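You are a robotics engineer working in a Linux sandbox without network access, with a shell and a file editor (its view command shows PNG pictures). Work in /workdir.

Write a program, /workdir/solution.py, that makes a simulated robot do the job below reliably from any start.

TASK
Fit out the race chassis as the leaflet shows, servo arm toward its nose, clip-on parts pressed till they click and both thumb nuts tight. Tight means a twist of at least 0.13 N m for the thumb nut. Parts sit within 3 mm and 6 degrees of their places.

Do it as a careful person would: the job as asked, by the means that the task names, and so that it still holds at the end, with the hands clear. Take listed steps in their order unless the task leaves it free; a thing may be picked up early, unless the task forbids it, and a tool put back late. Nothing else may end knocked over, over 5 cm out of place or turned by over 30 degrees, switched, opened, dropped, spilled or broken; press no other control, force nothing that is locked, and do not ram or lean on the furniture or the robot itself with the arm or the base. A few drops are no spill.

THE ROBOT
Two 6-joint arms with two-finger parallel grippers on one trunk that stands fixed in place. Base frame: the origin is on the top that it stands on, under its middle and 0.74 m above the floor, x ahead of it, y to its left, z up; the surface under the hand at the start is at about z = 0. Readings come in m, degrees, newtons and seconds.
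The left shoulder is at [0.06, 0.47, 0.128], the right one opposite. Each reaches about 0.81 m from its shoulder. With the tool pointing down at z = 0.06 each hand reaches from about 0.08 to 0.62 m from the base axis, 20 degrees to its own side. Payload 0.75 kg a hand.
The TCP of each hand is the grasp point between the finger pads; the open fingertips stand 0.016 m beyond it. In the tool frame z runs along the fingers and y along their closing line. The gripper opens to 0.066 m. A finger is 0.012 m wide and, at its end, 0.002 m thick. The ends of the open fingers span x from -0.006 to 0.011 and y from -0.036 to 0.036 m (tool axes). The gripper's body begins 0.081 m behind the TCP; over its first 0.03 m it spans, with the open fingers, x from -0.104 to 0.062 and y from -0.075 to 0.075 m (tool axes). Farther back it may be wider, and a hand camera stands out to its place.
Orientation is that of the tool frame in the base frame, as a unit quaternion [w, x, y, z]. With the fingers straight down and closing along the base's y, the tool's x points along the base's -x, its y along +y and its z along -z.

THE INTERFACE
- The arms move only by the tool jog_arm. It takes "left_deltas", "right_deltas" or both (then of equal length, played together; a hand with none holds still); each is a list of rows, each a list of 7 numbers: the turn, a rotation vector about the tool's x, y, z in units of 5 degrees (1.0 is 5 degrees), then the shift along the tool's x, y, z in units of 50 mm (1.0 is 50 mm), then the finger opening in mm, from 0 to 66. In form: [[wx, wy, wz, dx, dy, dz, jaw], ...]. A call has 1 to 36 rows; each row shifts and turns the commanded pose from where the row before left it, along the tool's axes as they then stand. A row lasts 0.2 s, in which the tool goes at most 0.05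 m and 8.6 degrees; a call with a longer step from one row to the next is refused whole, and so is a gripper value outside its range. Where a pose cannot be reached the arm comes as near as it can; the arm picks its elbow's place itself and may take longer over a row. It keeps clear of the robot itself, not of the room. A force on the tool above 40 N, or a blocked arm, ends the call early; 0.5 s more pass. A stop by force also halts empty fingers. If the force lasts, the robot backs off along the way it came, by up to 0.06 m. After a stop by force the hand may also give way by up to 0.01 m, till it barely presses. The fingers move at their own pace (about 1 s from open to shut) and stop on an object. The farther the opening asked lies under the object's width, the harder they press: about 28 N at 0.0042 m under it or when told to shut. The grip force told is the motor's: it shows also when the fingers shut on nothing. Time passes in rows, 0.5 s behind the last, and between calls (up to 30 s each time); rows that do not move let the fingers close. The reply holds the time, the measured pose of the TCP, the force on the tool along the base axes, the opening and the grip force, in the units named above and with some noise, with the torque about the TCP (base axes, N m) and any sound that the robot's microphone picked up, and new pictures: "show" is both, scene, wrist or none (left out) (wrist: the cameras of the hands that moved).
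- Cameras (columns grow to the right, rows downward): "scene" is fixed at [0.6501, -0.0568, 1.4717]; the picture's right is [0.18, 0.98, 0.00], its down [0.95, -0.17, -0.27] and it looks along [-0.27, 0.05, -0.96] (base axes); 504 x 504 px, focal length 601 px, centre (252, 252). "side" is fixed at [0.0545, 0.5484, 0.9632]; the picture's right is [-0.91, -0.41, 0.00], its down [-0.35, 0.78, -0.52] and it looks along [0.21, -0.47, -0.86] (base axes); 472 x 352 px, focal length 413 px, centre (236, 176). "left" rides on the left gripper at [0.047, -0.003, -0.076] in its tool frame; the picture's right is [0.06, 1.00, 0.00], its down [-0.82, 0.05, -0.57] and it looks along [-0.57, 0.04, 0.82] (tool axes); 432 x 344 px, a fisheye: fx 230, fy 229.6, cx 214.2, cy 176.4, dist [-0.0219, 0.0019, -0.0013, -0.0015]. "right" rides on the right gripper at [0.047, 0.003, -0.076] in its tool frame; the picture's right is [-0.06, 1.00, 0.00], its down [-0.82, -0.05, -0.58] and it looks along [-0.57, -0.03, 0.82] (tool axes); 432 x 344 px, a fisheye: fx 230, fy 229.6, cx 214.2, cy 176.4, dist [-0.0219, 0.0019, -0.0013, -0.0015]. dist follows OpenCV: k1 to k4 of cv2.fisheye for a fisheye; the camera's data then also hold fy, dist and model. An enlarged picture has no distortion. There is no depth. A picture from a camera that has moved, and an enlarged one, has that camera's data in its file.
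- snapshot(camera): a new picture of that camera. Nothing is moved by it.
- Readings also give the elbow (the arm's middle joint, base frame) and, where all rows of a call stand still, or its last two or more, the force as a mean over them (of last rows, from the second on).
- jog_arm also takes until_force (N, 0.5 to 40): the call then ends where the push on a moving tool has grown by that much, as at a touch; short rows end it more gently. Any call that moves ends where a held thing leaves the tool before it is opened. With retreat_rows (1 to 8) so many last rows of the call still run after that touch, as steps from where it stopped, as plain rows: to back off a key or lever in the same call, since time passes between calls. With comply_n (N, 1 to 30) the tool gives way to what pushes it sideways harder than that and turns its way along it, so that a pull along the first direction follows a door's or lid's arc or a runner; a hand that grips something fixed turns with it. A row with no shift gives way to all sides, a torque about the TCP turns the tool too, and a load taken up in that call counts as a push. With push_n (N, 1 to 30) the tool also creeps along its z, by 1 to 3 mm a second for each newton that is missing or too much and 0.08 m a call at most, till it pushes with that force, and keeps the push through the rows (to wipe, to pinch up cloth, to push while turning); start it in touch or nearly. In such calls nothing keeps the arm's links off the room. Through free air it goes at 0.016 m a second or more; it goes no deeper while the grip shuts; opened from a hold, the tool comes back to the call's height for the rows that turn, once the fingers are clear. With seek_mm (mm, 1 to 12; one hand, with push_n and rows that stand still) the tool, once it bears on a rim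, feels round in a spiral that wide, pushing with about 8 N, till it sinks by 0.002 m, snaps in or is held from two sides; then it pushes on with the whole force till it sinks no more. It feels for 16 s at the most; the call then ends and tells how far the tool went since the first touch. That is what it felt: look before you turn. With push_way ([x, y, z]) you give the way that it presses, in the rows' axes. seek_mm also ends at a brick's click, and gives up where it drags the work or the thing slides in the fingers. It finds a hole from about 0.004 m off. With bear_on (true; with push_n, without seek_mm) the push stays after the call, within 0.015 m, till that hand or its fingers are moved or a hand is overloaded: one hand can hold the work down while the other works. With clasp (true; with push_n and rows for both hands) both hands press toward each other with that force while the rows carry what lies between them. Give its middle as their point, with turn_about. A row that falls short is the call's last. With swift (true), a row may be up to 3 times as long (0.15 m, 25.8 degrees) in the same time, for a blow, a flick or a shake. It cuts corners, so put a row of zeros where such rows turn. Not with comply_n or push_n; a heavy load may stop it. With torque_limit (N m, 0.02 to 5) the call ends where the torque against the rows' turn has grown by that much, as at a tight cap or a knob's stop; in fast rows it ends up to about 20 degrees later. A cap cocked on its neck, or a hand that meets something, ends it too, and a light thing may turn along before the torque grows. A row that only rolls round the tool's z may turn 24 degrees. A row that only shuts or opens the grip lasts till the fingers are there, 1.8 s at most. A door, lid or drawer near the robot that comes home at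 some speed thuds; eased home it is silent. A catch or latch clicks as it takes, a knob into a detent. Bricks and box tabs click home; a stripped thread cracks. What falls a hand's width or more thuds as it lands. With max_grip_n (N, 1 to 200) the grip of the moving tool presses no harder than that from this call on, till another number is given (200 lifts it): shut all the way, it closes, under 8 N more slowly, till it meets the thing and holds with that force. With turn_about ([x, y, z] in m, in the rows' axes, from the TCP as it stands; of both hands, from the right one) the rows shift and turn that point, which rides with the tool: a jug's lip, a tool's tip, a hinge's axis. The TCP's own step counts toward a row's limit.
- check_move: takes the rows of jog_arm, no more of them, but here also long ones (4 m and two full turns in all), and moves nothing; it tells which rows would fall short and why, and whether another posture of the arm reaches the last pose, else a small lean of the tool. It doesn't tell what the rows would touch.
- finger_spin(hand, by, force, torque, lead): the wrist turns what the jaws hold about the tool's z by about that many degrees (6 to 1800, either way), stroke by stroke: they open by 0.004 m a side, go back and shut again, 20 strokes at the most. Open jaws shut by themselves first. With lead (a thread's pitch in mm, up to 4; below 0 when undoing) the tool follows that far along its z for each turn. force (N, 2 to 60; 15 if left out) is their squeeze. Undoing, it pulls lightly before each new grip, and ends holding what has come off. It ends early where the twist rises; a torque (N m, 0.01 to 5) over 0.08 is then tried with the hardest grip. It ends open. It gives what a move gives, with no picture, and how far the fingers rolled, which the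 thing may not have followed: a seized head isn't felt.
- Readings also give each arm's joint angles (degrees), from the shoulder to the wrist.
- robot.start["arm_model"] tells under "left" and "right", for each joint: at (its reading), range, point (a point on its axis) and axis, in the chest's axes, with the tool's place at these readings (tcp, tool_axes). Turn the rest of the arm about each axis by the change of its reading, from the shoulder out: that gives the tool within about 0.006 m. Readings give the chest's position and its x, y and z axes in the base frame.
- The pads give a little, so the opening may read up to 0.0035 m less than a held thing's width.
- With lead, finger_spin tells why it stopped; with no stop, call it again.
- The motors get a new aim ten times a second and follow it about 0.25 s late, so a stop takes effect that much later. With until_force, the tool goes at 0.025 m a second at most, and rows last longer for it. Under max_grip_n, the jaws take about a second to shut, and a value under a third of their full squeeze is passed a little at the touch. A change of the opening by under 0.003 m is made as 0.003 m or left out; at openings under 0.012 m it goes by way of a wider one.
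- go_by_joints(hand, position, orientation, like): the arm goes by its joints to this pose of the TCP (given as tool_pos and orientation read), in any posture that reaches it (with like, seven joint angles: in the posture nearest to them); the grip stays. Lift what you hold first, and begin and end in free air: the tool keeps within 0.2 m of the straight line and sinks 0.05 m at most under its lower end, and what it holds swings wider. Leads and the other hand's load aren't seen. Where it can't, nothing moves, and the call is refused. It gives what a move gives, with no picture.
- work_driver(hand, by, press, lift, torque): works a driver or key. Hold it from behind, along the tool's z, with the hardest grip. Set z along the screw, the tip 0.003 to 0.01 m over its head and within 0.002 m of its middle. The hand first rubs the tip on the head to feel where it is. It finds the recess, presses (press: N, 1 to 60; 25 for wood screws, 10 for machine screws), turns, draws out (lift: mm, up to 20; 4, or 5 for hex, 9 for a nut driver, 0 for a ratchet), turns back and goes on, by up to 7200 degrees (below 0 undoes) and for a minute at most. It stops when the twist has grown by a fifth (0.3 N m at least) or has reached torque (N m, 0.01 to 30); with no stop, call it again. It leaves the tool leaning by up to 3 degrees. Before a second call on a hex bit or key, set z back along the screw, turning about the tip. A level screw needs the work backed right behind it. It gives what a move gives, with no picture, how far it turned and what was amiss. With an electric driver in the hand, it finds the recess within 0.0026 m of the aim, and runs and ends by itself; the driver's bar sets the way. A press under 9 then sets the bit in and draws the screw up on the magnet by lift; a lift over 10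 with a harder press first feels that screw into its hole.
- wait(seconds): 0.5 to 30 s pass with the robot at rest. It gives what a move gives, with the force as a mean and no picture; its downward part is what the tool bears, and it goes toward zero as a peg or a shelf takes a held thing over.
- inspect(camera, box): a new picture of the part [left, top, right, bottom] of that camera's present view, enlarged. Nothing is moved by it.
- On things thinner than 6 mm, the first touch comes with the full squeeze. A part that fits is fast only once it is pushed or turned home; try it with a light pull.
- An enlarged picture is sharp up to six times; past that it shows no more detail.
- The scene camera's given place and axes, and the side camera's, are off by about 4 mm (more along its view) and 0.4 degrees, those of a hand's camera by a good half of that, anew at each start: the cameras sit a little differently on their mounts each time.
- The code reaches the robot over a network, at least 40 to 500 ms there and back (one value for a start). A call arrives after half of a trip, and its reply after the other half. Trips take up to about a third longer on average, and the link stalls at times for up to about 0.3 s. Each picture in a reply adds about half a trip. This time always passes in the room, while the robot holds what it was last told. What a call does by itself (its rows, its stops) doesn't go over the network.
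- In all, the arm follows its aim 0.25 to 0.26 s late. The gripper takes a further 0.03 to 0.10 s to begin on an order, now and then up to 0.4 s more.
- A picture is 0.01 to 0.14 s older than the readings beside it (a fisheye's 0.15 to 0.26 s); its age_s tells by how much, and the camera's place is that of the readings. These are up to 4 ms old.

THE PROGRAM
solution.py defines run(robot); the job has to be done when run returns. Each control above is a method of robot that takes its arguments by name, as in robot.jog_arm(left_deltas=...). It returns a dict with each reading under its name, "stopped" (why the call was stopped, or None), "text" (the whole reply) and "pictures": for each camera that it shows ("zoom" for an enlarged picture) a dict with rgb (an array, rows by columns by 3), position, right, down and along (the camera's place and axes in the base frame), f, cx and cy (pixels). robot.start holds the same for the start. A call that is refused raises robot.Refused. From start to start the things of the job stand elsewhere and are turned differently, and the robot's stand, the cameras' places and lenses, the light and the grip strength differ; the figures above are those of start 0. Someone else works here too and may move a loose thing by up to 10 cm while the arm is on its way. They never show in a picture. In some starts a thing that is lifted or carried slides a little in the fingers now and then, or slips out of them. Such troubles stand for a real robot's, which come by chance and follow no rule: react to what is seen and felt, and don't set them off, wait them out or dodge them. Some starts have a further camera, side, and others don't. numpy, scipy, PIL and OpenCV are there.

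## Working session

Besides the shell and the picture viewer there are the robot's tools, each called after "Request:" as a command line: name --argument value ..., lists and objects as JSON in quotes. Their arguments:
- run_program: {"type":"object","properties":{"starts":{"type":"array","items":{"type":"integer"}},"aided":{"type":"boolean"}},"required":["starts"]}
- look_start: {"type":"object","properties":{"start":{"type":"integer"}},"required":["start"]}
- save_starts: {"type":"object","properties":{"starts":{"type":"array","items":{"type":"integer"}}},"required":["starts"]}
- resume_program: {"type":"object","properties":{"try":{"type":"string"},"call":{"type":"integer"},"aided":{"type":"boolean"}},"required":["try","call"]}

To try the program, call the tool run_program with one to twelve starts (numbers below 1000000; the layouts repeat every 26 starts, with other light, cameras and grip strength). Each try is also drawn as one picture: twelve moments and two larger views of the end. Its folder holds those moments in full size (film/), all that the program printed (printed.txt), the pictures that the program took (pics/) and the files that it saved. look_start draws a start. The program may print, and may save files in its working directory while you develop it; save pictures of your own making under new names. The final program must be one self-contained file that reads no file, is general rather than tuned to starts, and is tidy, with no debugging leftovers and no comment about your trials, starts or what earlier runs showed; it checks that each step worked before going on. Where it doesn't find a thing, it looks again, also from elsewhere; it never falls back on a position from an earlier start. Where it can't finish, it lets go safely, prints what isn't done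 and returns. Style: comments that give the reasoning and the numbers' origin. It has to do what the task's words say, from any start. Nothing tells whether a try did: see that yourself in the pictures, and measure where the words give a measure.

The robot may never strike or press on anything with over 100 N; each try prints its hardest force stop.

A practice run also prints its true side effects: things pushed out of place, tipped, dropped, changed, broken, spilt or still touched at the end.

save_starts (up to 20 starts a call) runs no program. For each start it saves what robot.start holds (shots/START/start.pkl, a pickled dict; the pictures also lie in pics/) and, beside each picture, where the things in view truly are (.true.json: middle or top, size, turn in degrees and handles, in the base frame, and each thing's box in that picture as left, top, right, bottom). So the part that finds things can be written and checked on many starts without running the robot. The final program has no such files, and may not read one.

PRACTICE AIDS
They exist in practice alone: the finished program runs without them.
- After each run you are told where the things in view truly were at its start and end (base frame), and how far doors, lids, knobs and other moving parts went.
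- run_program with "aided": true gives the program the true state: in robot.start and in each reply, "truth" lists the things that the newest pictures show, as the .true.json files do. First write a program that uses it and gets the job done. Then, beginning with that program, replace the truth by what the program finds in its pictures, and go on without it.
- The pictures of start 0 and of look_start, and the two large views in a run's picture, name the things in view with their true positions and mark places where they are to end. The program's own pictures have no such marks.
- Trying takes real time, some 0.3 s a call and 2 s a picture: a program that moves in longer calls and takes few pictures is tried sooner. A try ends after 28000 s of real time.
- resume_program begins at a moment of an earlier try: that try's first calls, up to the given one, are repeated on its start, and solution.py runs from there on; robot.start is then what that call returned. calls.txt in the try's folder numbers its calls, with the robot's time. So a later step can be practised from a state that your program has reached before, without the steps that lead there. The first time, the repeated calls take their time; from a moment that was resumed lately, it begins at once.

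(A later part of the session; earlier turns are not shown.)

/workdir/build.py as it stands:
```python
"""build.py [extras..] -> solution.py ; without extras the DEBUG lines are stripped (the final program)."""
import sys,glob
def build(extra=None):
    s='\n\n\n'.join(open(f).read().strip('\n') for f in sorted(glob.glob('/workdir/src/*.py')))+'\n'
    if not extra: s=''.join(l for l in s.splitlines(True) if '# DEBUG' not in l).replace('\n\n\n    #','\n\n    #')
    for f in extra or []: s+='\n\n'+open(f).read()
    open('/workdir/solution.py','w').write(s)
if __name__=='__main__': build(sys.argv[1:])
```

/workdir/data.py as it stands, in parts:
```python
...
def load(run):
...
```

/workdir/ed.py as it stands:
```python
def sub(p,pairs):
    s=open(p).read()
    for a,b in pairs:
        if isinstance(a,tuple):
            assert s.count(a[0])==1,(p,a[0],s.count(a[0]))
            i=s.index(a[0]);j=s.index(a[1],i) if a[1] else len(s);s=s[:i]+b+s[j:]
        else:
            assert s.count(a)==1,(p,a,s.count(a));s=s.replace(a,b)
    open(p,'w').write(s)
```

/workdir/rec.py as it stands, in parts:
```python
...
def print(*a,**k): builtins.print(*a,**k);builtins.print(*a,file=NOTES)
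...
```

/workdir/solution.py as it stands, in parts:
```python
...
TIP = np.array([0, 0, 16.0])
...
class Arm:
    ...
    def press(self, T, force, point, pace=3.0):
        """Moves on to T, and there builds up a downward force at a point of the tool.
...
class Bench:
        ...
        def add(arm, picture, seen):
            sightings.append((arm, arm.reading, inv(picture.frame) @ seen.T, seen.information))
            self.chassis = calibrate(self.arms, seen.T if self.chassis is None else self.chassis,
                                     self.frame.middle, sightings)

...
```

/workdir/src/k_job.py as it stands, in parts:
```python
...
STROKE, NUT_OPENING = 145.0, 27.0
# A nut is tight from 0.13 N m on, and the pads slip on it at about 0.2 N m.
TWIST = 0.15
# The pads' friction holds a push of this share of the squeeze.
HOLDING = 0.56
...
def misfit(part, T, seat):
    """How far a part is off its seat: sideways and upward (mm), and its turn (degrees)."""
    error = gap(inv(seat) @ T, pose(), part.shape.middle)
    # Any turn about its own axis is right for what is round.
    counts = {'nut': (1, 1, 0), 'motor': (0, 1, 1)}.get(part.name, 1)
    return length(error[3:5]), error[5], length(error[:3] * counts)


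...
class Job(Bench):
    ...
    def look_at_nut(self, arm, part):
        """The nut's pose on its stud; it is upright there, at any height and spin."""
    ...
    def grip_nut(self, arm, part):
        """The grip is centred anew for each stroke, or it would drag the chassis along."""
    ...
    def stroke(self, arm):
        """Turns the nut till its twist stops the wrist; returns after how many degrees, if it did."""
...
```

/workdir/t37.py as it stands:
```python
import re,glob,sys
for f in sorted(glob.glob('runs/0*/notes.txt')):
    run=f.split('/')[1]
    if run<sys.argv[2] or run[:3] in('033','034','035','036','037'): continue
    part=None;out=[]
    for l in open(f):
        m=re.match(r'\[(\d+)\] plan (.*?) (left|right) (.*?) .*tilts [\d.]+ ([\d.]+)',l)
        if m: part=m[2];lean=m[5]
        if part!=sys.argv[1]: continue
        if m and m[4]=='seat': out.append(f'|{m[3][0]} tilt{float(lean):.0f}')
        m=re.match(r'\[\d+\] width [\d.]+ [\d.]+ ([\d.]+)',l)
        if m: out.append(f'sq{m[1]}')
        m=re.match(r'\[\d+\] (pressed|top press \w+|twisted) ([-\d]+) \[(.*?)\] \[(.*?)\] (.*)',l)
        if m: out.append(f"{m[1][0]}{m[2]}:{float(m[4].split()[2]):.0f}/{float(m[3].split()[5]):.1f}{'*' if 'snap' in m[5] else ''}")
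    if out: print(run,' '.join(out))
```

```bash
cd /workdir; sed -n 271,520p src/k_job.py
```

```text
    def upright_arm(self, point):
        """The arm that reaches a point with the least lean."""
        return self.use(max(self.arms, key=lambda arm: tilt_of(arm.standing(point, 0))
                            + 0.5 * (arm is self.active)))

    def press_home(self, part, seat):
        """Presses a clip from above with shut fingers, harder than a grip can.

        The part tilts till it lies flush with the fingertips, and jams from 7 degrees on;
        so the tool stands as upright as it can, and pushes along its own axis.
        """
        rise = part.entry + 4
        top = apply(self.chassis @ seat, (0, 0, part.shape.corners[:, 2].max()))
        arm = self.upright_arm(top + rise * Z)
        arm.travel(arm.standing(top + (rise + 10) * Z, 0), OPEN)
        self.look_at_chassis(arm, part)
        top = apply(self.chassis @ seat, (0, 0, part.shape.corners[:, 2].max()))
        over = arm.standing(top + rise * Z, 0)
        arm.set_jaw(0)
        arm.glide(over, pace=4)
        arm.settle(over, within=0.6)
        arm.press(shift(z=-rise) @ over, 2, TIP)
        touching, joints = arm.aim, arm.joints
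        for force in (10, 17, 22, 26):
            if not self.clicked:
                arm.play([touching + arm.yield_to(joints, over[:3, 2] * force, TIP)], hold=1)
                self.note('top press', arm.name, force, gap(arm.tool, shift(z=-rise) @ over, TIP), np.array(arm.reply[arm.name + '_contact_force']), self.sounds)  # DEBUG
        arm.ease()
        arm.lift(30)
        arm.set_jaw(40)

    def sits(self, part, seat, proud=0.0, askew=5.0):
        """Whether a part that was let go sits as it should; in doubt it is seen from more sides.

        Part and chassis are seen from the same posture, so that the arm's errors drop out.
        proud, askew: how far it may stand above its seat (mm), and be turned (degrees).
        """
        def is_right(T):
            sideways, upward, turned = misfit(part, T, self.chassis @ seat)
            self.note('sits', sideways, upward, turned)  # DEBUG
            return math.hypot(sideways, upward - np.clip(upward, 0, proud)) < 2.5 and turned < askew

        arm, shape, part.T = self.active, part.shape, self.chassis @ seat
        point = apply(part.T, shape.middle)
        for heading in (None, -45, 45):
            if heading is None or self.face(arm, point, 150 + shape.radius, 32, heading):
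                self.look_at_chassis(arm, part)
                picture = arm.zoom(point, 2 * shape.radius + 24)
                others = self.near(point, part) + [fingers_of(arm)]
                seen = max((fit(shape, self.chassis @ seat @ turn(Z * spin), [picture], 12,
                                (2, 2, 2, 1.5, 1.5, 1.2), others) for spin in part.spins), key=lambda f: f.support)
                self.note('on seat', seen.support)  # DEBUG
                self.show([picture], shape, seen.T, others)  # DEBUG
                if seen.support > part.clear + 0.05 and is_right(seen.T):
                    return True
        if not self.look_on_seat(arm, part):
            raise Trouble("it isn't seen on its seat")
        return is_right(part.T)

    # The nuts

    def look_at_nut(self, arm, part):
        """The nut's pose on its stud; it is upright there, at any height and spin."""
        shape, stud = part.shape, self.chassis @ part.seats[0]
        picture, others = arm.zoom(apply(stud, (0, 0, 8)), 48), [fingers_of(arm)]
        shifts = grid(steps(8, 0.7), steps(8, 0.7), np.arange(-1, 8, 1.4))
        # Ribs that are matched to their neighbours fit fairly well too, so each spin gets its own fit.
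        found = [search(shape, [stud @ turn(Z * spin)], shifts, [picture], 0.35, others)[0][1]
                 for spin in part.spins]
        seen = max((fit(shape, T, [picture], reach, (0.3, 0.3, 5, 2, 2, 3), others)
                    for T in found for reach in (8, 4)), key=lambda f: f.support)
        self.note('nut', seen.support, gap(seen.T, stud))  # DEBUG
        self.show([picture], part.shape, seen.T, others)  # DEBUG
        self.keep('nut', stud, picture, arm.tool, arm.width)  # DEBUG
        if seen.support < part.clear:
            part.T, part.seat = self.place_of(part), None
            raise Trouble("it isn't on its stud")
        # The strokes make the chassis creep, and the nut shows by how much.
        self.chassis = shift(*gap(seen.T, stud)[3:5]) @ self.chassis
        return seen.T

    def grip_nut(self, arm, part):
        """The grip is centred anew for each stroke, or it would drag the chassis along."""
        nut = self.look_at_nut(arm, part)
        tool = arm.standing(apply(nut, (0, 0, 4.5)), -STROKE)
        if arm.tool[2, 3] > tool[2, 3] + 8:
            arm.settle(shift(z=11) @ tool, within=1)
            arm.glide(tool, pace=4, free=False)
        arm.settle(tool, tries=4)
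        arm.ease()
        arm.set_jaw(0)
        if abs(arm.width - 18) > 3:
            raise Trouble('the fingers missed it')
        if misfit(part, nut, self.chassis @ part.seat)[1] > part.rest - 0.8:
            # The thread takes a nut only under a light push.
            arm.press(arm.tool, 1.5, TIP)

    def stroke(self, arm):
        """Turns the nut till its twist stops the wrist; returns after how many degrees, if it did."""
        start, stopped_at = arm.tool, None
        try:
            arm.roll(STROKE, torque_limit=TWIST)
        except Stopped as stop:
            if 'torque' not in str(stop):
                raise
            stopped_at = arm.joints[5] * arm.side + STROKE
        self.note('stroke', stopped_at, gap(arm.tool, start, TIP)[3:], arm.width, arm.reply[arm.name + '_ft_torque'][2])  # DEBUG
        if length(gap(arm.tool, start, TIP)[3:5]) > 3.5 and stopped_at is None:
            raise Trouble('the fingers rolled off it')
        arm.ease()
        arm.set_jaw(NUT_OPENING)
        arm.roll(-STROKE)
        return stopped_at

    def tighten(self, part):
        """Runs a nut down: six turns of 0.8 mm take eight strokes.

        It is tight once the twist stops a stroke right at its start, for the second time.
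        """
        stud = apply(self.chassis, part.seat[:3, 3])
        arm = self.upright_arm(stud + 10 * Z)
        arm.travel(arm.standing(stud + 30 * Z, -STROKE), NUT_OPENING)
        self.look_at_chassis(arm, part)
        stops = []
        for _ in range(18):
            self.grip_nut(arm, part)
            stopped_at = self.stroke(arm)
            stops = [] if stopped_at is None else stops + [stopped_at]
            if len(stops) > 1 and stopped_at < 35:
                return arm.lift(20)
        raise Trouble("it doesn't get tight")

    # One part after the other

    def make_sure_of(self, part, seat):
        """Finishes with a part that lies on its seat. One that stays loose is taken and put on anew."""
        if part.clips and not self.clicked:
            # A clip that takes askew stays so, and the press may turn it by another degree or two.
            if not self.sits(part, seat, 0.6 * part.entry, 3.5):
                return
            self.press_home(part, seat)
        sits, silent = part.name == 'nut' or self.sits(part, seat), part.clips and not self.clicked
        part.silent_tries += silent
        if sits and not silent:
            part.seat = seat
        elif sits and part.silent_tries > 2 or self.clicked:
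            part.seat = seat
            self.doubts.append(f'the {part.name} ' + ('gave no click' if silent else 'clicked, but looks askew'))

    def recover(self, part):
        """Frees the hand: a part that is still held is laid on the table, not dropped."""
        arm, load = self.active, self.load
        if load is not None and load.is_held and not self.clicked:
            with contextlib.suppress(*self.troubles):
                route = self.route_of(part)
                self.set_down(self.carry(route, route.destination(load)))
        if self.load is not None:
            part.T, part.dropped = arm.tool @ load.T, True
        if part.T is not None:
            part.last_seen = apply(part.T, part.shape.middle)
        self.load = part.T = None
        with contextlib.suppress(*self.troubles):
            arm.ease(bearing=True)
            arm.set_jaw(max(arm.jaw, arm.width + 8))
            arm.lift(30)

    def move_on(self, part, failed):
        """Takes a loose part one leg further; failed collects the grasps that go wrong."""
        if part.T is None:
            self.look_for(part)
            for seat in part.seats:
                if has_entered(part, part.T, self.chassis @ seat):
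                    return self.make_sure_of(part, seat)
        route = self.route_of(part)
        move = self.plan(route, failed)
        if move.arm not in part.seen_by:
            seen_by, point = part.seen_by, apply(part.T, part.shape.middle)
            aloft = apply(part.T, part.shape.corners)[:, 2].min() > 8
            if not self.identify(move.arm, point, [part], 12, aloft):
                raise Trouble("it isn't where it was")
            part.seen_by |= seen_by
            return
        self.sounds.clear()
        failed.append(move.grasp)
        self.pick(part, move)
        failed.pop()
        target = self.carry(route, move.target)
        if target.seat is None:
            return self.set_down(target)
        self.insert(target.seat)
        self.let_go(6)
        self.make_sure_of(part, target.seat)

    def fit_part(self, part):
        failed = []
        self.sounds.clear()
        self.surveyed = []
        for _ in range(20):
            try:
                self.surveyed = self.surveyed or self.survey()
                if part.seat is None:
                    self.move_on(part, failed)
                if part.seat is not None:
                    if part.name == 'nut':
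                        self.tighten(part)
                    return
            except self.troubles as trouble:
                print(f'{part.name}: {trouble}; trying again')
                self.recover(part)
        raise GivenUp(f"the {part.name} won't go on")

    def get_ready(self):
        for _ in range(3):
            try:
                self.calibrate()
                return self.take_stock()
            except self.troubles as trouble:
                print(f'{trouble}; trying again')
        raise GivenUp("the bench can't be made out")

    def do(self):
        left = list(self.parts)
        try:
            self.get_ready()
            while left:
                self.fit_part(left[0])
                left.pop(0)
        except Exception as reason:
            # Whatever has gone wrong, the hand still lets go and clears away.
            import traceback; traceback.print_exc()  # DEBUG
            self.doubts.append(f"{reason}; not fitted: {', '.join(part.name for part in left)}")
            if self.load is not None:
                self.recover(self.load.part)
        with contextlib.suppress(*self.troubles):
            self.park(self.active)
        print('Not done: ' + '; '.join(self.doubts) if self.doubts else 'The chassis is fitted out.')


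def run(robot):
    Job(robot).do()
```

```bash
cd /workdir; grep -n -B14 -A8 "out of reach" runs/043_start66/notes.txt | cut -c1-200 | head -90; echo ------; grep -n -B10 -A22 "held thing" runs/043_start65/notes.txt | cut -c1-220 | head -70
```

```text
273-[566] over seat [-0.   -0.02  0.05  0.47 -0.17 21.05]
274-[567] in hand 0.72 [ 0.1  -0.   -0.09  0.01  0.    0.03]  12.9
275-[568] chassis 0.66 365 [-0.07  0.02  0.02 -0.04 -0.29 -0.64]
276-[570] over seat [-0.05  0.07  0.23 -0.23 -0.39 17.44]
277-[571] pressed 2 [ 0.04  0.32  0.07 -1.02 -0.52  0.69] [ 2.5  8.8 11. ] []
278-[572] pressed 7 [ 0.33  0.65 -0.04 -1.08 -0.32  0.5 ] [ 3.4 10.9 15.7] []
279-[574] in hand 0.72 [-0.07 -0.25 -0.25 -0.01  0.02  0.01]  12.9
280-[575] chassis 0.66 307 [ 0.04  0.02  0.05 -0.11  0.3   0.25]
281-[575] seated 1.21 0.33 0.51
282-[579] chassis 0.68 428 [-0.04 -0.02 -0.03 -0.06 -0.52  0.24]
283-[580] on seat 0.83
284-[580] sits 1.17 -0.12 3.52
285-[584] plan nut left seat 1.21 lean 10.0 pad [0. 0. 9.] w 18.6 ground 0.25 tilts 9.35 9.81
286-[588] hover 0.61 [-0.22  0.2  -0.12 -0.3   0.73 -0.06]
287:nut: out of reach; trying again
288-[595] spot green [209.88 425.13  15.  ] 301 True 0.0
289-[599] identify ['nut'] nut 0.52 [212.03 423.49   8.52] 18.78
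290-[599]    colour 0.96 0.9
291-[599]    way 0.56 False 19.05 -13.23
292-[599] plan nut left seat 1.16 lean -10.0 pad [0. 0. 9.] w 18.6 ground 0.38 tilts 9.53 9.82
293-[603] hover 0.56 [ 0.07  0.76 -0.44  0.96  0.28 -0.51]
294:nut: out of reach; trying again
295-[610] spot green [210.2  425.28  15.  ] 297 True 0.01
296-[614] identify ['nut'] nut 0.57 [212.15 423.46   8.66] 18.99
297-[614]    colour 0.95 0.9
298-[614]    way 0.56 False 19.06 -13.24
299-[614] plan nut left seat 1.57 lean 5.0 pad [0. 0. 9.] w 18.6 ground 0.26 tilts 18.18 4.82
300-[618] hover 0.58 [-0.43  0.8   0.13 -0.25 -0.14  0.32]
301-[622] at grasp [ 0.11 -0.06 -0.05  0.21 -0.32  0.68]
302-[624] width 17.4 18.6 31.8
------
227-[455] pressed 6 [ 0.25  0.43 -0.13  0.01  0.49  0.48] [ 5.1  8.5 15. ] []
228-[456] pressed 10 [ 0.91  1.63 -0.59 -1.5   0.36 -1.24] [10.  14.3 19. ] ['snap']
229-[460] chassis 0.69 530 [ 0.    0.03  0.02 -0.14  0.08 -0.25]
230-[461] on seat 0.73
231-[461] sits 0.23 -0.93 0.53
232-[465] plan battery right stage 0 5.93 lean -5.0 pad [ 0.  0. 16.] w 47.0 ground -0.08 tilts 2.51 5.0
233-[469] hover 0.86 [ 0.27  0.19  0.   -0.96 -0.76 -0.89]
234-[474] at grasp [ 0.04 -0.18  0.12 -0.    0.45  0.25]
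235-[476] width 46.6 47.0 27.1
236-[478] in hand 0.85 [-0.07 -0.21  0.26 -0.83  0.45 -0.06]  46.6
237:battery: stopped in row 5 (right hand): the held thing left the tool; the commanded pose is now the measured one; trying again
238-[488] spot red [ 190.48 -199.2    15.  ] 3138 True 0.42
239-[492] identify ['battery'] battery 0.86 [ 198.85 -188.87   18.14] 6.57
240-[492]    colour 0.42 0.35
241-[492]    way 0.86 False 6.57 19.82
242-[492] plan battery right stage 0 5.94 lean -5.0 pad [ 0.  0. 16.] w 47.0 ground -0.3 tilts 2.99 5.0
243-[496] hover 0.86 [ 0.49  0.52  0.04 -1.04 -1.41 -0.97]
244-[500] at grasp [-0.    0.05  0.26 -0.28 -0.33 -0.46]
245-[502] width 46.6 47.0 26.9
246-[504] in hand 0.84 [-0.37 -0.03  0.24 -0.28  0.48  0.07]  46.6
247-[509] in hand 0.84 [ 0.34 -0.06  0.02  0.08 -0.06 -0.05]  46.6
248-[511] set down [-0.01  0.22  0.21 -0.75 -0.74 -1.  ]
249-[514] plan battery left seat 1.9 lean 0.0 pad [ 0.   0.  21.5] w 47.0 ground 0.0 tilts 0.0 0.24
250-[523] identify ['battery'] battery 0.85 [120.21   0.5   11.18] 0.96
251-[523]    colour 0.44 0.35
252-[523]    way 0.85 False 0.96 -179.66
253-[523] plan battery left seat 1.9 lean 0.0 pad [ 0.   0.  21.5] w 47.0 ground -1.98 tilts 0.96 0.24
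254-[527] hover 0.89 [-0.74 -0.28 -0.32  0.52  0.29 -0.49]
255-[533] at grasp [-0.06 -0.18 -0.28  0.33 -0.17  0.72]
256-[535] width 46.6 47.0 26.6
257-[537] in hand 0.86 [ 0.22  0.4  -0.06  0.07 -1.07 -0.24]  46.6
258-[542] in hand 0.86 [-0.14  0.13 -0.02 -0.02  0.05  0.14]  46.6
259-[543] chassis 0.72 290 [-0.45 -0.2   0.08 -0.92 -0.48  0.  ]
```

```bash
cd /workdir; for d in runs/043_*; do echo $d; grep stroke $d/notes.txt | awk '{printf "%s ", $3} END {print ""}'; tail -2 $d/notes.txt; done; ls runs/043_start66 | grep -v '^v' 
```

```text
runs/043_start54
None None None None None None None 153.14 3.76 None None None None None None None 184.51 6.46 
The chassis is fitted out.
cpu 229 calls 1023
runs/043_start57
None None None None None None None 168.5 20.9 None None None None None None None 159.8 4.63 
The chassis is fitted out.
cpu 586 calls 1121
runs/043_start62
None None None None None None None 168.74 12.81 None None None None None None None 165.75 5.71 
The chassis is fitted out.
cpu 152 calls 959
runs/043_start64
None None None None None None None 171.6 12.72 None None None None None None None 167.98 21.48 
The chassis is fitted out.
cpu 142 calls 953
runs/043_start65
None None None None None None None 182.65 61.91 60.44 19.0 None None None None None None None 195.55 56.29 19.01 
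The chassis is fitted out.
cpu 159 calls 1027
runs/043_start66
None None None None None None None 160.67 18.56 None None None None None None None 159.17 14.33 
The chassis is fitted out.
cpu 194 calls 962
runs/043_start72
None None None None None None None 158.89 15.18 None None None None None None None 162.22 11.68 
The chassis is fitted out.
cpu 249 calls 938
runs/043_start73
None None None None None None None 167.39 26.09 None None None None None None None 170.77 24.19 
The chassis is fitted out.
cpu 149 calls 895
runs/043_start74
None None None None None None None 168.7 30.09 None None None None None None None 180.44 25.73 
The chassis is fitted out.
cpu 139 calls 927
runs/043_start78
None None None None None None None 171.43 5.71 None None None None None None None 85.17 2.2 
The chassis is fitted out.
cpu 141 calls 937
calls.txt
film
film.png
kept.pkl
log.pkl
notes.txt
pics
printed.txt
solution.py
```

```bash
cd /workdir; cat rl.py; export OMP_NUM_THREADS=1 OPENBLAS_NUM_THREADS=1; python rl.py 043_start66 584 593 | cut -c1-420
```

```text
"""rl.py RUN from to [t]: raw log of calls"""
import pickle,sys,glob,numpy as np
np.set_printoptions(precision=2,suppress=True,linewidth=200)
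L=pickle.load(open(sorted(glob.glob(f'runs/{sys.argv[1]}*'))[0]+'/log.pkl','rb'))
for i in range(int(sys.argv[2]),min(len(L),int(sys.argv[3])+1)):
    n,_,k,r=L[i]
    if isinstance(r,str): print(i,n,'REFUSED',r);continue
    if n=='inspect': continue
    h=k.get('hand') or ('left' if 'left_deltas' in k else 'right');rows=k.get(h+'_deltas',[])
    print(i,n[:3],h[0],len(rows),'jaw',round(rows[-1][6],1) if rows else '','t',round(r['clock'],1),'p',np.array(r[h+'_tool_pos'])*1e3,'q',np.delete(r[h+'_joint angles'],2),'F',np.array(r[h+'_contact_force']),'tz',r[h+'_ft_torque'][2],'w',round(r[h+'_gripper_width']*1e3,1),r[h+'_grip_force'],r.get('heard') or '',(r['stopped'] or '')[:60])
    if len(sys.argv)>4: print(r['text'])
585 jog r 6 jaw 66.0 t 1239.5 p [ 215.1 -443.9  250.2] q [  6.1 -39.5 119.5   2.7  98.2   3.4] F [0.8 0.2 2.3] tz -0.03 w 66.0 0.0  
586 jog l 25 jaw 66.0 t 1245.2 p [219.9 429.5 171.2] q [   0.6  -38.4  134.7   11.4   83.3 -104.4] F [ 0.5 -1.2  5.7] tz 0.0 w 66.0 0.0  
587 jog l 11 jaw 66.0 t 1248.2 p [221.5 429.5  62.7] q [   1.1  -29.2  151.4   12.7   57.6 -108.8] F [-1.1  0.1  5.2] tz -0.05 w 66.0 0.1  
589 jog l 6 jaw 32.6 t 1250.0 p [221.3 429.5  62.3] q [   1.1  -29.2  151.5   12.7   57.5 -108.8] F [ 0.1 -0.1  5.6] tz -0.05 w 33.0 0.0  
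590 go_ l 0 jaw  t 1250.9 p [221.1 429.5  62.2] q [   1.1  -29.2  151.5   12.7   57.5 -108.8] F [-0.6  0.1  4.5] tz 0.0 w 33.0 0.1  
591 jog l 3 jaw 41.0 t 1252.5 p [220.8 429.7  62. ] q [   1.1  -29.2  151.6   12.7   57.5 -108.8] F [ 0.9 -1.   2.6] tz -0.01 w 41.1 0.1  
592 jog l 7 jaw 41.0 t 1254.6 p [221.3 429.2  91.5] q [   1.2  -33.2  147.6   11.9   65.1 -107.3] F [ 3.1 -0.9 -6.9] tz 0.03 w 41.1 0.0  
593 jog l 5 jaw 41.0 t 1256.3 p [220.5 428.  171.5] q [   1.4  -38.6  134.7   11.1   82.8 -104. ] F [ 1.7 -0.5 -5.9] tz 0.09 w 41.1 0.0  
```

```bash
cd /workdir; export OMP_NUM_THREADS=1 OPENBLAS_NUM_THREADS=1; python rl.py 043_start66 589 589 t | cut -c1-900; python - <<'E'
import pickle
s=pickle.load(open('runs/043_start66/log.pkl','rb'))[0][1]
print(s['arm_model']['left']['range'])
E
grep -l "out of reach" runs/*/printed.txt
```

```text
589 jog l 6 jaw 32.6 t 1250.0 p [221.3 429.5  62.3] q [   1.1  -29.2  151.5   12.7   57.5 -108.8] F [ 0.1 -0.1  5.6] tz -0.05 w 33.0 0.0  
clock: 1250.0
left_tool_pos: [0.2213, 0.4295, 0.0623]
left_orientation: [0.077, 0.779, 0.62, -0.054]
left_contact_force: [0.1, -0.1, 5.6]
left_ft_torque: [-0.06, 0.23, -0.05]
left_gripper_width: 0.033
left_grip_force: 0.0
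left_joint angles: [1.1, -29.2, 0.0, 151.5, 12.7, 57.5, -108.8]
left_elbow: [-0.0342, 0.4721, 0.4189]
left hand out of reach, approached as far as the arm can: row 1 (row 1: the arm would meet the robot's body; short by 0.007 m and 0.0 degrees)
right_tool_pos: [0.2145, -0.444, 0.249]
right_orientation: [0.012, -0.027, 0.999, 0.025]
right_contact_force: [-0.8, 0.8, 1.2]
right_ft_torque: [0.03, -0.05, 0.02]
right_gripper_width: 0.066
right_grip_force: 0.1
right_joint angles: [6.1, -39.5, 0.0, 119.7, 2.7, 98.2, 3.4]
right_elbow: [-0.0839, -0.4849, 0.397]
left joints allow a turn about the tool's z of: [60.0, -280.0]
chest position: [0.0001, -0.0, 0.1281]
chest axes: [[1.0, 0.0, 0.0], [0.0, 1.0, 0.0], [0.0, 0.0, 1.0]]
[[-175.0, 175.0], [-104.0, 70.0], [0.0, 0.0], [2.0, 178.0], [-175.0, 175.0], [-105.0, 126.0], [-175.0, 175.0]]
runs/011_start2/printed.txt
runs/019_start18/printed.txt
runs/021_start18/printed.txt
runs/024_start18/printed.txt
runs/032_start31/printed.txt
runs/034_start3/printed.txt
runs/043_start66/printed.txt
```

```bash
cd /workdir; for d in runs/043_*; do echo $d; grep stroke $d/notes.txt | grep -v None | cut -c1-100; done; grep -h stroke runs/043_start65/notes.txt | head -12
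```

```text
runs/043_start54
[761] stroke 153.14 [-0.05  2.99 -0.32] 17.3 -0.08
[772] stroke 3.76 [-0.19  0.    0.1 ] 17.6 -0.18
[900] stroke 184.51 [-2.03 -0.3  -0.51] 17.3 -0.17
[909] stroke 6.46 [0.64 0.22 0.12] 17.3 -0.25
runs/043_start57
[791] stroke 168.5 [ 0.08  0.84 -0.4 ] 17.5 -0.17
[799] stroke 20.9 [-0.65 -0.88 -0.18] 17.5 -0.19
[997] stroke 159.8 [-0.52  1.85 -0.01] 17.8 -0.13
[1005] stroke 4.63 [-0.13 -0.82  0.2 ] 17.5 -0.19
runs/043_start62
[713] stroke 168.74 [-0.02  0.56 -0.31] 17.7 -0.16
[722] stroke 12.81 [-0.51 -0.3   0.01] 17.4 -0.21
[841] stroke 165.75 [ 0.    0.41 -0.31] 17.7 -0.13
[849] stroke 5.71 [-0.09 -0.32  0.11] 17.4 -0.24
runs/043_start64
[670] stroke 171.6 [-0.25 -0.17 -0.31] 17.9 -0.21
[677] stroke 12.72 [ 0.33 -0.19  0.1 ] 17.3 -0.25
[838] stroke 167.98 [ 0.98  0.18 -0.53] 17.5 -0.17
[847] stroke 21.48 [-0.83  0.16  0.  ] 17.5 -0.13
runs/043_start65
[746] stroke 182.65 [ 0.18  1.19 -0.52] 17.3 -0.15
[754] stroke 61.91 [-9.35 -2.89  0.21] 12.6 -0.28
[763] stroke 60.44 [-8.48 -2.1  -0.31] 14.3 -0.44
[774] stroke 19.0 [0.2  0.   0.01] 17.7 -0.15
[890] stroke 195.55 [-0.07 -0.2  -0.17] 17.7 -0.04
[901] stroke 56.29 [-7.65 -3.74 -0.18] 13.6 -0.27
[910] stroke 19.01 [-0.51 -1.81 -0.12] 17.7 -0.12
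runs/043_start66
[713] stroke 160.67 [ 0.25  0.65 -0.17] 17.4 -0.13
[723] stroke 18.56 [-0.28 -0.75  0.06] 17.4 -0.15
[839] stroke 159.17 [-0.54  2.77 -0.58] 17.4 -0.22
[849] stroke 14.33 [-0.34 -0.34 -0.12] 17.4 -0.16
runs/043_start72
[696] stroke 158.89 [-0.17  1.19 -0.12] 17.4 -0.12
[704] stroke 15.18 [-0.2  -0.18  0.1 ] 17.7 -0.12
[819] stroke 162.22 [-0.79  2.92  0.08] 17.7 -0.11
[828] stroke 11.68 [-0.12 -0.54  0.09] 17.7 -0.11
runs/043_start73
[638] stroke 167.39 [-0.24  1.4  -0.29] 17.4 -0.21
[648] stroke 26.09 [-0.4  -0.35  0.09] 17.4 -0.12
[767] stroke 170.77 [-0.   -0.01 -0.3 ] 17.5 -0.12
[777] stroke 24.19 [-0.64 -0.67 -0.05] 17.4 -0.15
runs/043_start74
[656] stroke 168.7 [-1.62 -0.6  -0.34] 17.3 -0.13
[664] stroke 30.09 [ 0.96 -0.37  0.04] 17.3 -0.11
[809] stroke 180.44 [-0.08 -0.   -0.29] 17.8 -0.15
[820] stroke 25.73 [ 0.4  -0.42  0.09] 17.3 -0.18
runs/043_start78
[684] stroke 171.43 [ 0.21  0.75 -0.44] 17.5 -0.17
[692] stroke 5.71 [-0.32 -0.62 -0.52] 17.8 -0.04
[815] stroke 85.17 [0.02 0.16 0.33] 18.2 -0.13
[824] stroke 2.2 [-0.11 -0.01  0.09] 18.2 -0.19
[681] stroke None [ 0.85  0.43 -0.62] 18.0 -0.01
[690] stroke None [ 0.36 -0.08 -0.61] 17.3 0.01
[700] stroke None [-0.17 -0.23 -0.83] 18.0 0.0
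[709] stroke None [ 0.89  0.15 -0.75] 17.3 0.08
[717] stroke None [ 0.16  0.05 -0.49] 18.0 0.09
[724] stroke None [ 0.34  0.08 -0.53] 17.3 0.09
[735] stroke None [-0.15 -0.2  -0.53] 18.0 0.08
[746] stroke 182.65 [ 0.18  1.19 -0.52] 17.3 -0.15
[754] stroke 61.91 [-9.35 -2.89  0.21] 12.6 -0.28
[763] stroke 60.44 [-8.48 -2.1  -0.31] 14.3 -0.44
[774] stroke 19.0 [0.2  0.   0.01] 17.7 -0.15
[830] stroke None [ 0.7   0.71 -0.69] 18.0 0.0
```

```bash
cd /workdir; export OMP_NUM_THREADS=1 OPENBLAS_NUM_THREADS=1; python t37.py 'servo arm' 043 | cut -c1-170 | head -120
```

```text
043_start54 sq32.9 sq7.8 |l tilt0 |l tilt0 sq33.2 p2:7/0.7 p6:16/0.4 p10:15/-0.7*
043_start57 sq6.3 sq8.7 sq7.6 |l tilt0 |l tilt0 sq32.9 p2:15/0.8 p6:17/0.7 p10:18/0.6 p13:21/-0.1*
043_start62 |l tilt0 sq33.2 p2:12/0.1 p6:11/0.2 p10:18/0.1 p13:19/-0.8*
043_start64 |l tilt10 sq33.2 p2:1/0.4 p6:8/0.2 p10:15/-0.0 p13:19/-1.1*
043_start65 |l tilt0 sq27.2 p2:7/0.4 p6:9/0.2 p10:16/0.1 p13:17/-0.1 t10:17/1.6 t17:26/1.1*
043_start66 |l tilt0 sq31.7 p2:10/0.8 p6:16/0.7 p10:19/-0.4*
043_start72 |l tilt10 sq24.3 p2:10/1.1 p6:14/0.9 p10:16/0.8 p13:16/0.2*
043_start73 |l tilt1 sq32.9 p2:13/1.0 p6:12/1.0 p10:16/-0.1*
043_start74 |l tilt10 sq32.1 p2:10/0.7 p6:17/0.4 p10:10/0.5 p13:16/-0.3*
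043_start78 |l tilt0 sq32.6 p2:7/0.9 p6:18/0.6 p10:17/-0.2*
```

```bash
cd /workdir; for d in runs/043_*; do echo $d; grep -E '^\[[0-9]+\] nut ' $d/notes.txt | sed 's/\]$//' | awk '{printf "%s/%s ", $3, $NF} END {print ""}'; done
```

```text
runs/043_start54
0.59/5.67 0.55/4.47 0.56/3.96 0.56/3.51 0.56/2.56 0.54/2.02 0.55/1.33 0.57/0.64 0.57/0.56 0.53/5.72 0.48/4.82 0.5/4.2 0.49/3.56 0.46/2.87 0.44/2.43 0.47/1.84 0.53/1.03 0.49/0.74 
runs/043_start57
0.6/6.35 0.57/4.79 0.6/4.45 0.55/3.64 0.54/3. 0.57/2.55 0.57/1.75 0.56/1.04 0.57/0.77 0.63/6.2 0.56/4.98 0.54/4.55 0.57/3.79 0.53/3.45 0.49/2.56 0.47/1.69 0.53/1.39 0.5/0.93 
runs/043_start62
0.64/5.88 0.65/4.4 0.62/3.68 0.6/3.03 0.58/2.68 0.56/2.22 0.61/1.55 0.61/0.87 0.57/0.71 0.61/7.01 0.61/5.63 0.53/4.61 0.53/4.08 0.58/3.38 0.57/2.9 0.52/2.06 0.54/1.53 0.55/1.27 
runs/043_start64
0.64/6.12 0.59/5.38 0.61/4.52 0.62/3.87 0.61/3.42 0.61/2.72 0.61/2.19 0.6/1.37 0.62/1.29 0.61/6.06 0.59/5.01 0.6/4.73 0.64/4.33 0.64/3.31 0.61/2.74 0.58/2.25 0.57/1.35 0.6/1.24 
runs/043_start65
0.61/6.68 0.51/5.84 0.52/4.61 0.52/4.3 0.52/3.72 0.53/3.29 0.57/2.5 0.53/1.74 0.5/1.43 0.57/1.5 0.56/1.4 0.59/5.77 0.49/4.59 0.54/4.06 0.55/3.38 0.5/2.67 0.49/1.92 0.46/1.49 0.51/0.74 0.45/0.04 0.47/0.12 
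runs/043_start66
0.59/6.06 0.56/4.86 0.55/4.3 0.59/3.5 0.6/3. 0.54/2.59 0.56/1.79 0.57/1.09 0.54/0.64 0.63/5.37 0.58/4.92 0.57/4.12 0.52/3.47 0.53/2.85 0.56/1.97 0.58/1.58 0.56/1.13 0.53/0.54 
runs/043_start72
0.56/5.37 0.58/4.08 0.59/3.83 0.58/2.99 0.57/2.45 0.53/1.62 0.6/1.11 0.58/0.39 0.58/0.26 0.6/6.03 0.52/5.06 0.52/4.57 0.51/4.04 0.56/3.03 0.54/2.36 0.5/1.82 0.48/1.12 0.52/0.99 
runs/043_start73
0.58/5.59 0.56/4.47 0.61/3.92 0.55/3. 0.56/2.53 0.58/1.73 0.58/1.14 0.6/0.85 0.6/0.51 0.62/5.84 0.52/4.65 0.49/3.95 0.52/3.56 0.53/2.82 0.54/2.52 0.56/1.56 0.49/1.03 0.49/1.03 
runs/043_start74
0.67/5.82 0.63/4.81 0.65/4.46 0.64/3.87 0.64/3.15 0.61/2.5 0.62/1.72 0.62/1.33 0.61/0.67 0.65/6.03 0.61/5.37 0.6/3.95 0.57/3.94 0.61/3.2 0.61/2.67 0.6/2.15 0.6/1.36 0.6/0.84 
runs/043_start78
0.65/5.98 0.62/5.07 0.65/3.99 0.64/3.45 0.65/2.95 0.6/2.09 0.62/1.47 0.6/0.65 0.6/0.28 0.55/6.38 0.55/4.68 0.57/4.08 0.55/3.36 0.58/2.67 0.57/2.02 0.59/1.48 0.55/0.89 0.57/0.44 
```

```bash
cd /workdir; cp -r src /tmp/src_ctx10a; python build.py; cp solution.py /tmp/final0.py; python build.py rec.py; wc /tmp/final0.py; awk '{l=length($0); if (l>120) a++; else if (l>110) b++; else if (l>100) c++} END {print a,b,c}' /tmp/final0.py; python -m pyflakes /tmp/final0.py 2>&1 | head; python - <<'E'
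import ast,collections,re
s=open('/tmp/final0.py').read()
t=ast.parse(s)
words=collections.Counter(re.findall(r'[A-Za-z_]\w*',re.sub(r'#.*','',s)))
defs=set()
for n in ast.walk(t):
    if isinstance(n,(ast.FunctionDef,ast.ClassDef)): defs.add(n.name)
    if isinstance(n,ast.Name) and isinstance(n.ctx,ast.Store): defs.add(n.id)
    if isinstance(n,ast.Attribute) and isinstance(n.ctx,ast.Store): defs.add(n.attr)
    if isinstance(n,ast.arg): defs.add(n.arg)
print([d for d in defs if words[d]<2])
loads={n.attr for n in ast.walk(t) if isinstance(n,ast.Attribute) and isinstance(n.ctx,ast.Load)}
print('attrs never read',{n.attr for n in ast.walk(t) if isinstance(n,ast.Attribute) and isinstance(n.ctx,ast.Store)}-loads)
for f in ast.walk(t):
    if isinstance(f,ast.FunctionDef):
        st={n.id for n in ast.walk(f) if isinstance(n,ast.Name) and isinstance(n.ctx,ast.Store)}|{a.arg for a in f.args.args}
        ld={n.id for n in ast.walk(f) if isinstance(n,ast.Name) and isinstance(n.ctx,ast.Load)}
        u=st-ld-{'_','self'}
        if u: print(f.name,u)
E
cat replay.py; awk 'length($0)>112 {print FILENAME":"FNR": "length($0)}' src/*.py | wc -l
```

```text
  2367  14899 117442 /tmp/final0.py
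 19 89
python3.13: No module named pyflakes
['run']
attrs never read {'pieces', 'leans'}
"""replay(run, patch): runs a try's own solution.py against its log."""
import pickle,glob,os,sys
class End(BaseException): pass
def replay(run,patch=None,source=None,stop=None):
    run=sorted(glob.glob(f'/workdir/runs/{run}*'))[0];L=pickle.load(open(run+'/log.pkl','rb'))
    class Refused(Exception): pass
    class Fake:
        start=L[0][1];k=0
        def __getattr__(s,n):
            def f(**kw):
                s.k+=1
                if s.k>=len(L) or (stop and s.k>stop): raise End()
                assert L[s.k][0]==n,(s.k,L[s.k][0],n)
                if isinstance(L[s.k][3],str): raise Refused(L[s.k][3])
                return L[s.k][3]
            return f
    Fake.Refused=Refused
    G={'__name__':'sol'};exec(compile(open(source or run+'/solution.py').read(),'sol','exec'),G)
    G['Rec'].save=lambda s:None
    os.makedirs('/tmp/rp',exist_ok=True);os.chdir('/tmp/rp');F=Fake()
    if patch: patch(G,F)
    try: G['run'](F)
    except End: pass
    os.chdir('/workdir');return G
18
```

```bash
cd /workdir; python - <<'E'
from ed import sub
sub('src/k_job.py',[
('''        """The grip is centred anew for each stroke, or it would drag the chassis along."""
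        nut = self.look_at_nut(arm, part)
''','''        """Grips the nut, and returns how high it still stands above its seat.

        The grip is centred anew for each stroke, or it would drag the chassis along.
        """
        nut = self.look_at_nut(arm, part)
        height = misfit(part, nut, self.chassis @ part.seat)[1]
'''),
('''        if misfit(part, nut, self.chassis @ part.seat)[1] > part.rest - 0.8:
            # The thread takes a nut only under a light push.
            arm.press(arm.tool, 1.5, TIP)
''','''        if height > part.rest - PITCH:
            # The thread takes a nut only under a light push.
            arm.press(arm.tool, 1.5, TIP)
        return height
'''),
('''        It is tight once the twist stops a stroke right at its start, for the second time.
''','''        It is tight once it is seen to be down (to 3 mm, as one picture can tell), and the
        twist has stopped two strokes on end, the second within the wrist's own give of 35 degrees.
'''),
('''            self.grip_nut(arm, part)
            stopped_at = self.stroke(arm)
''','''            height = self.grip_nut(arm, part)
            stopped_at = self.stroke(arm)
'''),
("if len(stops) > 1 and stopped_at < 35:","if len(stops) > 1 and stopped_at < 35 and height < 3:"),
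('''# A nut is tight from 0.13 N m on, and the pads slip on it at about 0.2 N m.
TWIST = 0.15
''','''# A nut is tight from 0.13 N m on, and the pads slip on it at about 0.2 N m. The studs are M5.
TWIST, PITCH = 0.15, 0.8
'''),
])
E
python build.py rec.py; python -c "import ast;ast.parse(open('solution.py').read())"
```

```text
(no output)
```

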